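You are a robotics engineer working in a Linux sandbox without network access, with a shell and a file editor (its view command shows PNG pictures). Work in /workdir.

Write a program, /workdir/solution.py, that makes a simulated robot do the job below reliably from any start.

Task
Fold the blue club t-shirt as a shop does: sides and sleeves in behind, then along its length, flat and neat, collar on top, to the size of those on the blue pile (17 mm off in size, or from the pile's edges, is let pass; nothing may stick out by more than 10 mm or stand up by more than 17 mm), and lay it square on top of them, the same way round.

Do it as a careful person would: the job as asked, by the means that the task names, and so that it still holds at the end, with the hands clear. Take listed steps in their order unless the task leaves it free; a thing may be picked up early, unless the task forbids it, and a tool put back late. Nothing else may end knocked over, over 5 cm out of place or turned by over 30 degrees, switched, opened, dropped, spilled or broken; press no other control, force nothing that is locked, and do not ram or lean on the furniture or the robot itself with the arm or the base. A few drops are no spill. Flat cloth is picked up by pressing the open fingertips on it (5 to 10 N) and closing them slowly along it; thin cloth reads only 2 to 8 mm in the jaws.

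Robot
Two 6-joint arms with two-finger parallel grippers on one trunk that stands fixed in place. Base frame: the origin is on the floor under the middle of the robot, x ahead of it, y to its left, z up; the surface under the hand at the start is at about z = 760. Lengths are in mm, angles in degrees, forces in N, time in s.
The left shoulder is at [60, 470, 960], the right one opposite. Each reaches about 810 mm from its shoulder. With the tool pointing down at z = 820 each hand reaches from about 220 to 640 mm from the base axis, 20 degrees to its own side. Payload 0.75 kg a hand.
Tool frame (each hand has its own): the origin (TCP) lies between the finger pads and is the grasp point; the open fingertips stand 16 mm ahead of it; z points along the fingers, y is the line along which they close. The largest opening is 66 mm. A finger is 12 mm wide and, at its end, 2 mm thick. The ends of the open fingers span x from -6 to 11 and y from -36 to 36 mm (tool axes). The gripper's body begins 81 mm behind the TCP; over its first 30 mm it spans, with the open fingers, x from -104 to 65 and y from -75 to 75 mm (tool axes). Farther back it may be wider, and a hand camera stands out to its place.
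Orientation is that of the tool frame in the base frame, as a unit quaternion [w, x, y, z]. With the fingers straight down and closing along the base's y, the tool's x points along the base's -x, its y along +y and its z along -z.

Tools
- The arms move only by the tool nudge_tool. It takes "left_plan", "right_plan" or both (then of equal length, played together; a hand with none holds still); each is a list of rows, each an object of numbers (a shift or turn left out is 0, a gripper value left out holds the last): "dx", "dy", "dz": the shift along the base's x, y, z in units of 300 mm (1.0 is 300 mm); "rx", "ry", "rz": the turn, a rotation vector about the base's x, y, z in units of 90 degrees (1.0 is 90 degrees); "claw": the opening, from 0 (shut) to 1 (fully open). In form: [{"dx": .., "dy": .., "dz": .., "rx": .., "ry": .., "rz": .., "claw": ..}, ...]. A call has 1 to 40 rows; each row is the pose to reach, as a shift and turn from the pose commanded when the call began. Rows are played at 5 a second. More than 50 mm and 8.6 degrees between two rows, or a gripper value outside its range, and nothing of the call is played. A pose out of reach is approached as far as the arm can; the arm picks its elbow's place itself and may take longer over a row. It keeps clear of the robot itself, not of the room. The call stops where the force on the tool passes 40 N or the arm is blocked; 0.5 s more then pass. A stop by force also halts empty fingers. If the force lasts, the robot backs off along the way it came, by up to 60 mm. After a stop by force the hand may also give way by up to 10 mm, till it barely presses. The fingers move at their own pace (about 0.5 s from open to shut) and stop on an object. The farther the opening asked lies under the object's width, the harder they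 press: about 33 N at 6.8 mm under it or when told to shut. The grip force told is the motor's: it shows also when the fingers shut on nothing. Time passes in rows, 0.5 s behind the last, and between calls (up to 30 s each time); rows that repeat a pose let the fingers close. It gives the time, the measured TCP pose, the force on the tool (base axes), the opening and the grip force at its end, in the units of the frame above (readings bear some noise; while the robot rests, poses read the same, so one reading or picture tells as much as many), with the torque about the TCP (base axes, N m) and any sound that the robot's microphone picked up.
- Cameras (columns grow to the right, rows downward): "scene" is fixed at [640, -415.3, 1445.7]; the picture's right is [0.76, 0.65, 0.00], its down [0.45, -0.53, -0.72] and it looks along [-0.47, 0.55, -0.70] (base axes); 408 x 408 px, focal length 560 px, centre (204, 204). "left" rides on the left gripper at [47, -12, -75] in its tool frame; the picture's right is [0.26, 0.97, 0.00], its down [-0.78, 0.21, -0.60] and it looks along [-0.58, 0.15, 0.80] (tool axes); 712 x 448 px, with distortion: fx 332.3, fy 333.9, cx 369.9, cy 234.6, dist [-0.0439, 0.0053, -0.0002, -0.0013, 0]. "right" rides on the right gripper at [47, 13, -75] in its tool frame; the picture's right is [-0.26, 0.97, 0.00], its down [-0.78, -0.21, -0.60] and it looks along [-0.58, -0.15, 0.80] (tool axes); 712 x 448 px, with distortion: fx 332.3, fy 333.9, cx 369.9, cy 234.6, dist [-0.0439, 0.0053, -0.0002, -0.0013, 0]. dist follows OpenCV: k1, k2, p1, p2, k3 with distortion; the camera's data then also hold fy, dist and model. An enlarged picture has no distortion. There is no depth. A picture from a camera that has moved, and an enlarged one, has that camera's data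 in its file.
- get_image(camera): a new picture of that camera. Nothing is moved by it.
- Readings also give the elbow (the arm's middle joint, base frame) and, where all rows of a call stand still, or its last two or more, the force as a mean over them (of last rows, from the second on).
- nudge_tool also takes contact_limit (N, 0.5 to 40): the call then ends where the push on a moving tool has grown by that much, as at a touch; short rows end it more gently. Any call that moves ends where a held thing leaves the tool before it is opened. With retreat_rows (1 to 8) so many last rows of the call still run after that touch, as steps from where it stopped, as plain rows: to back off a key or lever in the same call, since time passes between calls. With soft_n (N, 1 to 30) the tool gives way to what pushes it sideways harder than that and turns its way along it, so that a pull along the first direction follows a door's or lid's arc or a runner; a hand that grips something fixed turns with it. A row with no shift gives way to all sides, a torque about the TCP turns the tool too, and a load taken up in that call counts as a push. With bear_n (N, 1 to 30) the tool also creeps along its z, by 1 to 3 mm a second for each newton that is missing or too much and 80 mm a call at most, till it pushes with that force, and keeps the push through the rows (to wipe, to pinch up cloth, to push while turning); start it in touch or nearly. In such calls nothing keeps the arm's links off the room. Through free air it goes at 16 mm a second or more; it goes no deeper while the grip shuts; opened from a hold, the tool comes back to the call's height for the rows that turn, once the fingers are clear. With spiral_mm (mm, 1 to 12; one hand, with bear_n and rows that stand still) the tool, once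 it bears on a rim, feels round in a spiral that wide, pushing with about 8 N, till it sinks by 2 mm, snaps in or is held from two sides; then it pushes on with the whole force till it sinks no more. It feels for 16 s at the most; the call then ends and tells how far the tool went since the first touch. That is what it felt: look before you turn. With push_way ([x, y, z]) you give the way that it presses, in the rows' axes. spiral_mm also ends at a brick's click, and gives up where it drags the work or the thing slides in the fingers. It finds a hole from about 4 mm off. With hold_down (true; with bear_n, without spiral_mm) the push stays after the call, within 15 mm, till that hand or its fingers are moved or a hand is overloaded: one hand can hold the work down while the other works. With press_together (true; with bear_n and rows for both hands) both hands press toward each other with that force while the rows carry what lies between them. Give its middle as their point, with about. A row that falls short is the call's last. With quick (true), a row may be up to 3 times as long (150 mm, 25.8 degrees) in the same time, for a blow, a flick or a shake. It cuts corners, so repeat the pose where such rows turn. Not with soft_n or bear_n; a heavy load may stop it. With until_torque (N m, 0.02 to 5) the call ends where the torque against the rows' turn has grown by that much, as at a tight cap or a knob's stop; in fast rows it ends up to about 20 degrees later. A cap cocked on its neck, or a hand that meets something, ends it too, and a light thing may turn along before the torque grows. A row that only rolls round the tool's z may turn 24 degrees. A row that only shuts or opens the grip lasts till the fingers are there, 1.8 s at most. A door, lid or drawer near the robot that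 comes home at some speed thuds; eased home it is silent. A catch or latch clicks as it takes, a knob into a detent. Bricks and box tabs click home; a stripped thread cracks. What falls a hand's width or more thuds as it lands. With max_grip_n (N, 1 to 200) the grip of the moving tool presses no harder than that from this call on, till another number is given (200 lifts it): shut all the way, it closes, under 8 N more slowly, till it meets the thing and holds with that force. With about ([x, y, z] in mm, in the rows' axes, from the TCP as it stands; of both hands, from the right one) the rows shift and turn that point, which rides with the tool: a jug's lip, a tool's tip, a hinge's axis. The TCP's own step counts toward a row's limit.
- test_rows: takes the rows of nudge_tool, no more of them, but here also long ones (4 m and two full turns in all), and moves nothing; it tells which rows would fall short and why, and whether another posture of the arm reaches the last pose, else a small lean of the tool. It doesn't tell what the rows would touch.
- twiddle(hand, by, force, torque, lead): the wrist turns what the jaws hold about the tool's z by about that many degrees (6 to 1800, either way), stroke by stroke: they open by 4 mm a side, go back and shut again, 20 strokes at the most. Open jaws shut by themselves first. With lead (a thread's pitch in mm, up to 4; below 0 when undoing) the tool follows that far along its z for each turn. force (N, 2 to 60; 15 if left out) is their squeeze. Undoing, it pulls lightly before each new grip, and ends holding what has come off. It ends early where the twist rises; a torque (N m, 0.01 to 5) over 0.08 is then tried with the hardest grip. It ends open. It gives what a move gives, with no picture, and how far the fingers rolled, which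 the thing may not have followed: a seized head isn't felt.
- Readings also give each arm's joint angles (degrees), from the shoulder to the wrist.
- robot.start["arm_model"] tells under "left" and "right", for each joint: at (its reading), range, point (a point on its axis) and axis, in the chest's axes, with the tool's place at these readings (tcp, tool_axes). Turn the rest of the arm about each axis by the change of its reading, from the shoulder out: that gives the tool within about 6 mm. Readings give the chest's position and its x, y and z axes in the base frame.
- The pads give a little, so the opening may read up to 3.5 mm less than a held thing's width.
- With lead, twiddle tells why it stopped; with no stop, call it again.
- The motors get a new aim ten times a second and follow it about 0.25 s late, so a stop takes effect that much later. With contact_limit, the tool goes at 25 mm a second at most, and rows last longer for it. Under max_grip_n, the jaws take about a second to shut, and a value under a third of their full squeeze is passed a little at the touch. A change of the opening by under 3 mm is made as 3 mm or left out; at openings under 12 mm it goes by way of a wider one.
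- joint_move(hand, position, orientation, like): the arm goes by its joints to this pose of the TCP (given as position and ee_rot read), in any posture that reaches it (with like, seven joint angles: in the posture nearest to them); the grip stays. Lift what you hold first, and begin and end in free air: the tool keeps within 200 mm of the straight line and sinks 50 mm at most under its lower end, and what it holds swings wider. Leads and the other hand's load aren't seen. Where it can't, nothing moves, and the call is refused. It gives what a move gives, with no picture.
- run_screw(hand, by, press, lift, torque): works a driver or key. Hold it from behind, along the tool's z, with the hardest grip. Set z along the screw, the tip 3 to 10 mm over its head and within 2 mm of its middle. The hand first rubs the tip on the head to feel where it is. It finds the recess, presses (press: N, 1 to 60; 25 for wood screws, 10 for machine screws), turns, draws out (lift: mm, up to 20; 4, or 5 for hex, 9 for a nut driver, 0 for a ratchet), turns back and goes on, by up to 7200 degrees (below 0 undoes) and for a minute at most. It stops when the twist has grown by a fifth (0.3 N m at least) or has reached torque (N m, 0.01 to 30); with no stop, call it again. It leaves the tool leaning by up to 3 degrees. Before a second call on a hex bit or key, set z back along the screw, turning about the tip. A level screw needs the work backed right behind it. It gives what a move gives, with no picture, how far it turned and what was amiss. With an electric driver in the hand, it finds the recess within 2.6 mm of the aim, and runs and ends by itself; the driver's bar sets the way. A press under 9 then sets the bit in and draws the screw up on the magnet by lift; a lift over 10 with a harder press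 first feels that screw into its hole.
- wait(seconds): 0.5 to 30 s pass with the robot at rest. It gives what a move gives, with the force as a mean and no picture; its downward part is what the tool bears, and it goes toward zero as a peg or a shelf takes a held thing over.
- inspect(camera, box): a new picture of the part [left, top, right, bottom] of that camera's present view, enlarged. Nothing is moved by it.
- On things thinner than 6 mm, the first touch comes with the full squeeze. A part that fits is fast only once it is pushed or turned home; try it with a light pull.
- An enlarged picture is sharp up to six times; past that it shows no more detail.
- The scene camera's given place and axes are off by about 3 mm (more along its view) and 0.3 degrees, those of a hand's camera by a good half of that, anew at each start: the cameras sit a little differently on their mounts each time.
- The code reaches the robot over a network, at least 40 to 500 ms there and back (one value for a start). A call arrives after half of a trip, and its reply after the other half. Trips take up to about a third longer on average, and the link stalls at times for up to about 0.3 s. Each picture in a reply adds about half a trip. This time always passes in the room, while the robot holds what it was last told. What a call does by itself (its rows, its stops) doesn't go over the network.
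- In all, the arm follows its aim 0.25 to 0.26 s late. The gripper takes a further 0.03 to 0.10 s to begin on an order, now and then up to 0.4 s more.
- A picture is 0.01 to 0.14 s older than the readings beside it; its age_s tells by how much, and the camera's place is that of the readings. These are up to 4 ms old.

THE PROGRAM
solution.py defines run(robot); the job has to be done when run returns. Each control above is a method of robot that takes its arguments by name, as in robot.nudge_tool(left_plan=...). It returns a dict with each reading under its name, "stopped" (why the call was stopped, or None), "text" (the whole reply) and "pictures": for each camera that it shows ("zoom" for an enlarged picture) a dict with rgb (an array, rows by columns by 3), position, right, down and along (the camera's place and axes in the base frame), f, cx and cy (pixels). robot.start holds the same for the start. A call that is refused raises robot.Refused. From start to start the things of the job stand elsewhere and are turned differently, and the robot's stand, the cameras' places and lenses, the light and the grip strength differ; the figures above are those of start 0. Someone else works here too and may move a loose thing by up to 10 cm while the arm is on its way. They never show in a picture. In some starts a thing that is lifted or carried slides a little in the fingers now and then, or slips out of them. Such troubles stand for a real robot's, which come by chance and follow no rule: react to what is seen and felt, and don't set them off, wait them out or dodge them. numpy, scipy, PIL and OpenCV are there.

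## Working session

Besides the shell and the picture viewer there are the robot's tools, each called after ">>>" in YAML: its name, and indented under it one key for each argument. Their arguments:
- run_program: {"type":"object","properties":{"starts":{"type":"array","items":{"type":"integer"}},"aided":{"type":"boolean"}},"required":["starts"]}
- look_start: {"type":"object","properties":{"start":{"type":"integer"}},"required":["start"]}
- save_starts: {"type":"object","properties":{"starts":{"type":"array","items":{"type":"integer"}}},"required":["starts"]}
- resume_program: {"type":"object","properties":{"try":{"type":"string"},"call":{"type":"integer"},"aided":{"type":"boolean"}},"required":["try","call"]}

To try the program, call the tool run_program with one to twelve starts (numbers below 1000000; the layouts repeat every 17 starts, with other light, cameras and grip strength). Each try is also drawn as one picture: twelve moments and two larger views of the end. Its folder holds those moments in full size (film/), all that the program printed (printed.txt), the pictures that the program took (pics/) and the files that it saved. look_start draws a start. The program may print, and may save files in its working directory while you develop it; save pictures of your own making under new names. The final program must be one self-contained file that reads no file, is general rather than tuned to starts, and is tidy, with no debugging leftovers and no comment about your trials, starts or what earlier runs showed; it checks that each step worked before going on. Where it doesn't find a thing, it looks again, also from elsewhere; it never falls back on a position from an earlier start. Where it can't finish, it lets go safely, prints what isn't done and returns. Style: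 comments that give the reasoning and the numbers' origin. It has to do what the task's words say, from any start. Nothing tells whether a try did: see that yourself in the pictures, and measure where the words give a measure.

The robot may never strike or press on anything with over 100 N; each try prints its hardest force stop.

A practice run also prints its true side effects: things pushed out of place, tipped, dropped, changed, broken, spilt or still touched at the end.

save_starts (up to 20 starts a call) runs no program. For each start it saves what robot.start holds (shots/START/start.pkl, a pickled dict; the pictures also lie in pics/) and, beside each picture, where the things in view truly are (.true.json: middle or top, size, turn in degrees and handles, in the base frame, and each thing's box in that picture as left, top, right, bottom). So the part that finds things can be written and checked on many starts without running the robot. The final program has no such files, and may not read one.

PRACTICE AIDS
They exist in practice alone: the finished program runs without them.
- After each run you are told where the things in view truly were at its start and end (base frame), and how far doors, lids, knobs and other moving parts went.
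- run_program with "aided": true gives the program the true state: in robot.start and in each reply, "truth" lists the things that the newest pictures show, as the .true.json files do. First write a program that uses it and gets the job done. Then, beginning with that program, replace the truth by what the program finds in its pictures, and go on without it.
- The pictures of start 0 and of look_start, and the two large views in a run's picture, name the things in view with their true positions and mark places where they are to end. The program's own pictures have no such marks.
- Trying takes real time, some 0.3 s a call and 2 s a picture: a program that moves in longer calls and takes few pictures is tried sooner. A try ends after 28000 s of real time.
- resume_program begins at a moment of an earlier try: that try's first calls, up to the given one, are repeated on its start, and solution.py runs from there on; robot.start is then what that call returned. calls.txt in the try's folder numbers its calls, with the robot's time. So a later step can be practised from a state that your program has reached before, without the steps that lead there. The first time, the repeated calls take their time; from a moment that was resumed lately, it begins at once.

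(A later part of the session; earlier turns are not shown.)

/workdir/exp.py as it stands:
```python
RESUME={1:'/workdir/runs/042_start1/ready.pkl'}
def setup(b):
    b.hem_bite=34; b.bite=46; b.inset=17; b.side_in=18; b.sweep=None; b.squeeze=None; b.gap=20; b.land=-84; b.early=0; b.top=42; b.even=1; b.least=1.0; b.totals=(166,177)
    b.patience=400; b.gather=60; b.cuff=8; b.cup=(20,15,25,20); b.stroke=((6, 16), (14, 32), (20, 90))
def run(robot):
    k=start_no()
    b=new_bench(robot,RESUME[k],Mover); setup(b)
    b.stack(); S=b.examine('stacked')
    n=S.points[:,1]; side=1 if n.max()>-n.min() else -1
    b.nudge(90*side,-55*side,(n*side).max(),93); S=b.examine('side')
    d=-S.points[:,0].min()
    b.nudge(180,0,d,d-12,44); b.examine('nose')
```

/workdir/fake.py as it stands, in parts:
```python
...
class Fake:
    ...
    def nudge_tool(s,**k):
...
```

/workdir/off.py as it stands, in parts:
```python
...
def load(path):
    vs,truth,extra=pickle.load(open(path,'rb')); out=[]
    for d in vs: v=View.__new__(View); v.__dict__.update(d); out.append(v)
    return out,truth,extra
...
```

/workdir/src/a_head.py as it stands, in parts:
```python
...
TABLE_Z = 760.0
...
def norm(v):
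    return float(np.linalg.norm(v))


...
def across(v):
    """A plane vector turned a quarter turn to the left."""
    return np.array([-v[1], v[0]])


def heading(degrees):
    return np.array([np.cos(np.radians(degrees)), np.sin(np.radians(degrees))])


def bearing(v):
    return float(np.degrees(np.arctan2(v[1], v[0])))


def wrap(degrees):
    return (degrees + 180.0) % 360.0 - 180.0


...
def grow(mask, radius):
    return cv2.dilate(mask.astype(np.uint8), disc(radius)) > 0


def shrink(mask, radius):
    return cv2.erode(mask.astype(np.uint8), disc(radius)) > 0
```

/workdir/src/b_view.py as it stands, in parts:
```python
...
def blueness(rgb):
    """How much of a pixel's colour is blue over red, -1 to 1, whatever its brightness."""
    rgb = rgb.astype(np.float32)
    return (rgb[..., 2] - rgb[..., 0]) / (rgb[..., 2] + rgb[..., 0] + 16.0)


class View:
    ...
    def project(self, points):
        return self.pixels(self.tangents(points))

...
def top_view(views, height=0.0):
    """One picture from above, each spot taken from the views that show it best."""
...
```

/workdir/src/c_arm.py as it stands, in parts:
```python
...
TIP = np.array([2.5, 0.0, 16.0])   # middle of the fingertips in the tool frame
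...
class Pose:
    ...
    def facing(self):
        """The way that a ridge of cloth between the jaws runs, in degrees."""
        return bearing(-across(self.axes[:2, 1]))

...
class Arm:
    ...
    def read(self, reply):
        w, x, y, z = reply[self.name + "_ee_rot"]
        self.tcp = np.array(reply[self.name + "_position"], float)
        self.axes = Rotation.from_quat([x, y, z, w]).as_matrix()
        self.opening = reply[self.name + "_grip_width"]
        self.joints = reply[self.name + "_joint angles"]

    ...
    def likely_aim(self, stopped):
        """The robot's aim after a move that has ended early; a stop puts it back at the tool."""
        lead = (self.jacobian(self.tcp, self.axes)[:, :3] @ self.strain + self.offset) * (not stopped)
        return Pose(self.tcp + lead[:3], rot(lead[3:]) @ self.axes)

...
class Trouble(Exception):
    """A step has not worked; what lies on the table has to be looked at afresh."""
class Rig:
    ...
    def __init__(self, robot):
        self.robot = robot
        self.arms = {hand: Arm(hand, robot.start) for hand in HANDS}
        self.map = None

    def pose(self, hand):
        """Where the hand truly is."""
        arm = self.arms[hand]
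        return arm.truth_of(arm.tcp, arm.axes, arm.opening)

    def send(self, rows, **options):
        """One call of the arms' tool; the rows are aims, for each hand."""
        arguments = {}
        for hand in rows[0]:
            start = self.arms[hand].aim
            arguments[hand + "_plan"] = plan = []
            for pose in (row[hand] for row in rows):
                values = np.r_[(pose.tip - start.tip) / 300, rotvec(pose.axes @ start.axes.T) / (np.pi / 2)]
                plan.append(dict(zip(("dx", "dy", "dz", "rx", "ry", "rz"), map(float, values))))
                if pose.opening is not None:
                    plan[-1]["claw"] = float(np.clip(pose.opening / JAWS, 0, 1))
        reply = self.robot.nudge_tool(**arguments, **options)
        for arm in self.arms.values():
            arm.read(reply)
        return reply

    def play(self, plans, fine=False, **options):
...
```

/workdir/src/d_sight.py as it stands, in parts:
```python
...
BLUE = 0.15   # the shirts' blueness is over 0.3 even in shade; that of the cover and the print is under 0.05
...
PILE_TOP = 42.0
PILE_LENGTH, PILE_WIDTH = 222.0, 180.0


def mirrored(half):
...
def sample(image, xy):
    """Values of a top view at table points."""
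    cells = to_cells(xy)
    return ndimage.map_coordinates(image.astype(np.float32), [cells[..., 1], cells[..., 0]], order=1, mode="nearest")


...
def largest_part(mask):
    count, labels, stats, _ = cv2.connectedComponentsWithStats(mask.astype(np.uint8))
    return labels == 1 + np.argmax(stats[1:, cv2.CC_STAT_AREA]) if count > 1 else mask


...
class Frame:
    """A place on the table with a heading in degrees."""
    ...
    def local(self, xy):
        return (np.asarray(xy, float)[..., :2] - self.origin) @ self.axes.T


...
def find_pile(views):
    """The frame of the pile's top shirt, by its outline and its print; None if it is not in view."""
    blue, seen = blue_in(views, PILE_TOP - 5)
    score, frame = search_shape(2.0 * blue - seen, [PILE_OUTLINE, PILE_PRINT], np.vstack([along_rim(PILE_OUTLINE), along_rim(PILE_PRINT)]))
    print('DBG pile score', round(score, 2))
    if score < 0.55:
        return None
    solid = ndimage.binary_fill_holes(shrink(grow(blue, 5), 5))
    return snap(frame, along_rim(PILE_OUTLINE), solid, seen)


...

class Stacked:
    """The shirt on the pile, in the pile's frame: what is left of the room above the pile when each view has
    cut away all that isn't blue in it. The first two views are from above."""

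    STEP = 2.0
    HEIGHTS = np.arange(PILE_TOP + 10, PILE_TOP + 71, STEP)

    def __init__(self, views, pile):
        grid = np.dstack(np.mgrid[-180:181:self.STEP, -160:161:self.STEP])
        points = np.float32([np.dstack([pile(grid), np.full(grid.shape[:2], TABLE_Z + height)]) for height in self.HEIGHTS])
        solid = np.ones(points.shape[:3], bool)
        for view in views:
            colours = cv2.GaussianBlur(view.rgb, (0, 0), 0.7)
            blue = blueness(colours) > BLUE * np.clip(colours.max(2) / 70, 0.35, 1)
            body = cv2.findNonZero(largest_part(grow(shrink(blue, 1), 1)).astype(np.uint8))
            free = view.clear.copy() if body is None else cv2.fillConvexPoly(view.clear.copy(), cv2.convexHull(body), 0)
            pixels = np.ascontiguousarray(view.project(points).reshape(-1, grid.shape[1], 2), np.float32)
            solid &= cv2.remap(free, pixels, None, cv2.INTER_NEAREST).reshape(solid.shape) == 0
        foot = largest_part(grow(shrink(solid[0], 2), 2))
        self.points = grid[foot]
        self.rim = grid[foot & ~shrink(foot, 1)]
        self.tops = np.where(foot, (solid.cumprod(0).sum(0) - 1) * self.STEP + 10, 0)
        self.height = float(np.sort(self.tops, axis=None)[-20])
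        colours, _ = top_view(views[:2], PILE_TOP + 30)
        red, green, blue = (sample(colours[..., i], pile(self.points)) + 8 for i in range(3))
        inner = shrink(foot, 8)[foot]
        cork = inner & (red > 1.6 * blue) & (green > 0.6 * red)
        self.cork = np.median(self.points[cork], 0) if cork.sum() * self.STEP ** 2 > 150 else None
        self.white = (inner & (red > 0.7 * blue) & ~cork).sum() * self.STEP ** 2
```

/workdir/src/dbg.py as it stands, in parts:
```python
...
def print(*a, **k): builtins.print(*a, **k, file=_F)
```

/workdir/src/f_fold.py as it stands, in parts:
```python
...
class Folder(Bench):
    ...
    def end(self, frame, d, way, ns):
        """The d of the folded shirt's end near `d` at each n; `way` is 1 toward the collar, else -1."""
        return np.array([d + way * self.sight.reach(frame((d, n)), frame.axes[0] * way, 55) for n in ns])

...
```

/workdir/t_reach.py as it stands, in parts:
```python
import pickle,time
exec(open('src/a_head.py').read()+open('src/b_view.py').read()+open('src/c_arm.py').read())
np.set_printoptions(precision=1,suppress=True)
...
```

View /workdir/v/m.png

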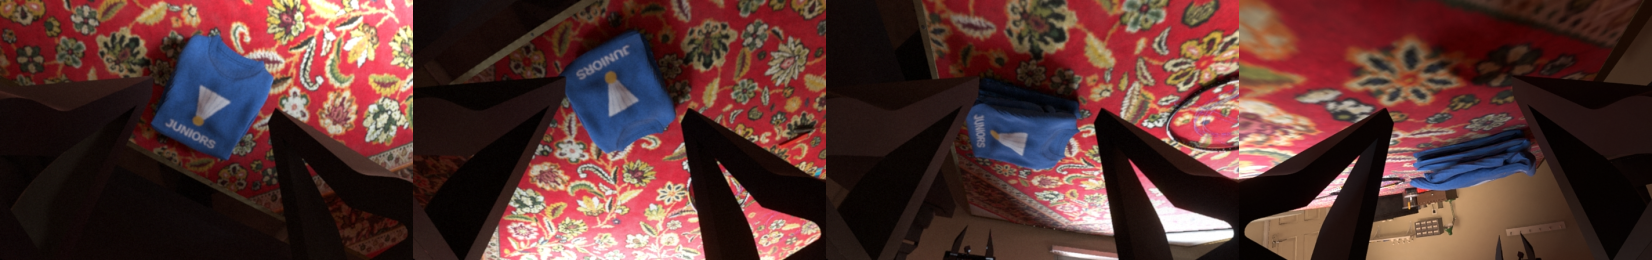

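```bash
cd /workdir && mkdir -p old/046 && cp src/*.py exp.py xlib.py old/046/ && python3 - <<'E'
def sub(p,*pairs):
    s=open(p).read()
    for a,b in pairs:
        assert s.count(a)==1,(p,a,s.count(a))
        s=s.replace(a,b)
    open(p,'w').write(s)
sub('src/c_arm.py',
('''        self.map = None

''','''        self.map = None
        self.clock = 0.0

'''),
('''        reply = self.robot.nudge_tool(**arguments, **options)
        for arm in self.arms.values():
            arm.read(reply)
        return reply
''','''        return self.call(self.robot.nudge_tool, **arguments, **options)

    def call(self, tool, **arguments):
        try:
            reply = tool(**arguments)
        except self.robot.Refused as refusal:
            raise Trouble("a move was refused: %s" % refusal)
        self.clock = reply["clock"]
        for arm in self.arms.values():
            arm.read(reply)
        return reply

    def swing(self, hand, pose):
        """Go by the joints, into the usual posture: the way out for a wrist that has wound up against an end."""
        arm = self.arms[hand]
        x, y, z, w = map(float, Rotation.from_matrix(pose.axes).as_quat())
        straight = bearing(pose.tip - arm.shoulder)
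        self.call(self.robot.joint_move, hand=hand, position=(pose.tip - pose.axes @ TIP).tolist(), orientation=[w, x, y, z],
                  like=[-straight, 15, 0, 70, 0, 95, wrap(pose.facing() - straight)])
        arm.aim, arm.unsure = arm.likely_aim(False), True
'''))
s=open('src/d_sight.py').read()
s=s[:s.index('class Stacked:')]+'''class Stacked:
    """The shirt on the pile, in the pile's frame: what is left of the room above the pile when each view has
    cut away all that isn't blue in it. The first view is from straight above."""

    STEP = 2.0
    HEIGHTS = np.arange(PILE_TOP + 10, PILE_TOP + 71, STEP)

    def __init__(self, views, pile):
        grid = np.dstack(np.mgrid[-180:181:self.STEP, -160:161:self.STEP])
        points = np.float32([np.dstack([pile(grid), np.full(grid.shape[:2], TABLE_Z + height)]) for height in self.HEIGHTS])
        solid = np.ones(points.shape[:3], bool)
        for view in views:
            colours = cv2.GaussianBlur(view.rgb, (0, 0), 0.7)
            body = largest_part(grow(shrink(blueness(colours) > BLUE * np.clip(colours.max(2) / 70, 0.35, 1), 1), 1))
            free = np.uint8(view.clear & ~ndimage.binary_fill_holes(shrink(grow(body, 5), 5)))
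            if view is not views[0] and body.any():   # from the side, the print may lie on the skyline
                cv2.fillConvexPoly(free, cv2.convexHull(cv2.findNonZero(np.uint8(body))), 0)
            pixels = np.ascontiguousarray(view.project(points).reshape(-1, grid.shape[1], 2), np.float32)
            solid &= cv2.remap(free, pixels, None, cv2.INTER_NEAREST).reshape(solid.shape) == 0
        foot = largest_part(grow(shrink(solid[0], 2), 2))
        core = grow(shrink(foot, 9), 9)   # without what is narrower than 36 mm
        if core.sum() * self.STEP ** 2 < 0.6 * PILE_LENGTH * PILE_WIDTH:
            raise Trouble("the shirt does not cover the pile")
        self.points = grid[foot]
        # How far it reaches toward the collar, the left, the fold and the right; and how much of that is a mere tag.
        self.reach = np.array([(self.points @ heading(way)).max() for way in SIDES])
        self.tags = self.reach - [(grid[core] @ heading(way)).max() for way in SIDES]
        self.height = float(np.sort(solid.cumprod(0).sum(0)[foot])[-20] - 1) * self.STEP + 10
        colours, _ = top_view(views[:1], PILE_TOP + 30)
        red, green, blue = (sample(colours[..., i], pile(self.points)) + 8 for i in range(3))
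        inner = shrink(foot, 8)[foot]
        cork = inner & (red > 1.6 * blue) & (green > 0.6 * red)
        self.cork = np.median(self.points[cork], 0) if cork.sum() * self.STEP ** 2 > 150 else None
        feathers = self.points[inner & (red > 0.7 * blue) & ~cork]
        if self.cork is not None:
            feathers = feathers[(np.linalg.norm(feathers - self.cork, axis=1) < 100) & (feathers[:, 0] > self.cork[0])]
        # The way that the printed shuttlecock points is the way to the collar.
        self.askew = bearing(feathers.mean(0) - self.cork) if self.cork is not None and len(feathers) * self.STEP ** 2 > 1200 else None

    def farthest(self, way):
        """Where along this side the shirt reaches out most."""
        out = self.points @ heading(way)
        return float((self.points[out > out.max() - 5] @ across(heading(way))).mean())
'''
open('src/d_sight.py','w').write(s)
sub('src/d_sight.py',
('''PILE_LENGTH, PILE_WIDTH = 222.0, 180.0
''','''PILE_LENGTH, PILE_WIDTH = 222.0, 180.0
SIDES = (0, 90, 180, 270)   # the ways to the collar, the left, the fold and the right
'''),
('''    if score < 0.55:
''','''    if score < 0.6:   # the pile scores 0.62 to 0.85, other blue shapes less
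'''))
E
cat > t28.py <<'E'
from off import *
for f in ['runs/044_start1/stacked.views','runs/045_start1/stacked.views','runs/046_start1/stacked.views','runs/046_start1/nose.views']+[f'runs/042_start{k}/stacked.views' for k in (0,4,6,8,10,11,13,14)]:
    V,T,X=load(f)
    P=sorted([t for t in T if t['name'].startswith('folded')],key=lambda t:-t['centre'][2])[0]; F=Frame(P['centre'][:2],P['yaw']+90)
    t=[t for t in T if t['name'].startswith('blue')][0]; t0=time.time()
    S=Stacked(V[:4],F); C=F.local(np.array(t['corners'])); neck=F.local(np.array(t['neck']))
    print(f[5:],'reach',S.reach,'tags',S.tags,'h',S.height,t['top_z']-802,'cork',S.cork,'neck',neck,'askew',S.askew and round(S.askew),round(bearing(neck-S.cork)),[round(S.farthest(w)) for w in SIDES])
E
python3 t28.py
```

```text
044_start1/stacked.views reach [100. 110. 138.  94.] tags [0. 0. 2. 2.] h 40.0 41.0 cork [-72.   5.] neck [88.7  9.1] askew 0 1 [-19, -7, -69, -19]
045_start1/stacked.views reach [106.  96. 118. 110.] tags [2. 2. 0. 0.] h 38.0 38.0 cork [-60.  -1.] neck [ 97.7 -17.6] askew -6 -6 [28, -34, -6, 51]
046_start1/stacked.views reach [112.  98. 116. 102.] tags [0. 0. 0. 0.] h 38.0 37.0 cork [-54.   2.] neck [105.1  -0.3] askew -3 -1 [-46, -37, -43, -14]
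046_start1/nose.views reach [112. 100. 112. 102.] tags [0. 0. 0. 0.] h 38.0 38.0 cork [-52.   2.] neck [107.    1.7] askew -2 0 [-41, -46, -35, -19]
042_start0/stacked.views reach [114. 112. 118. 106.] tags [0. 0. 0. 0.] h 70.0 34.0 cork [-52.  10.] neck [110.7   3.4] askew -3 -2 [-3, -48, 24, -1]
042_start4/stacked.views reach [104. 110. 138. 106.] tags [ 4.  0. 10.  0.] h 70.0 40.0 cork [-68.  16.] neck [94.8 10.7] askew 1 -2 [-30, -30, 59, 41]
042_start6/stacked.views reach [108. 118. 136.  94.] tags [ 2.  0. 10.  2.] h 70.0 33.0 cork [-70.  18.] neck [94.7 27. ] askew 4 3 [-32, -18, 65, 17]
042_start8/stacked.views reach [110. 112. 118. 100.] tags [0. 0. 0. 2.] h 70.0 40.0 cork [-54.  -4.] neck [105.8 -11.8] askew -1 -3 [12, -28, -5, 32]
042_start10/stacked.views reach [ 94. 118. 134.  96.] tags [2. 0. 0. 0.] h 70.0 35.0 cork [-72.  18.] neck [89.   4.3] askew -5 -5 [45, -23, 49, 14]
042_start11/stacked.views reach [ 98. 102. 148.  92.] tags [ 2.  0. 12.  2.] h 70.0 45.0 cork [-74.  16.] neck [86.3  6. ] askew -1 -4 [53, -13, 58, -11]
042_start13/stacked.views reach [ 90.  90. 146. 112.] tags [ 0.  2. 16.  0.] h 70.0 34.0 cork [-86.   1.] neck [ 69.7 -19.6] askew -6 -8 [19, -27, 54, 1]
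042_start14/stacked.views reach [ 98. 108. 138. 116.] tags [ 2.  0. 24.  0.] h 70.0 38.0 cork [-76.   3.] neck [ 78.4 -31.2] askew -13 -12 [60, -25, 43, 50]
```

```bash
cd /workdir && ls && wc -l src/*.py && cat mk.sh
```

```text
crop.py
exp.py
fake.py
lib0.py
mk.sh
mont.py
o0.py
off.py
old
old_c_arm.py
old_c_arm2.py
old_xlib.py
pics
probe.py
runs
seq.py
shots
solution.py
src
st.sh
start0
t1.py
t10.py
t11.py
t12.py
t13.py
t14.py
t15.py
t16.py
t17.py
t18.py
t19.py
t2.py
t20.py
t21.py
t22.py
t23.py
t24.py
t25.py
t26.py
t27.py
t28.py
t29.py
t3.py
t30.py
t31.py
t32.py
t33.py
t4.py
t5.py
t6.py
t7.py
t8.py
t9.py
t_body.py
t_lag.py
t_map.py
t_reach.py
t_survey.py
v
xlib.py
   65 src/a_head.py
  241 src/b_view.py
  405 src/c_arm.py
  302 src/d_sight.py
   67 src/dbg.py
  177 src/e_cloth.py
  270 src/f_fold.py
  214 src/g_pile.py
 1741 total
#!/bin/bash
# builds the practice program: library + debugging aids + experiment
cd /workdir; cat src/[a-z]_*.py src/dbg.py xlib.py ${1:-exp.py} > solution.py; python3 -c "import ast;ast.parse(open('/workdir/solution.py').read())"; date
```

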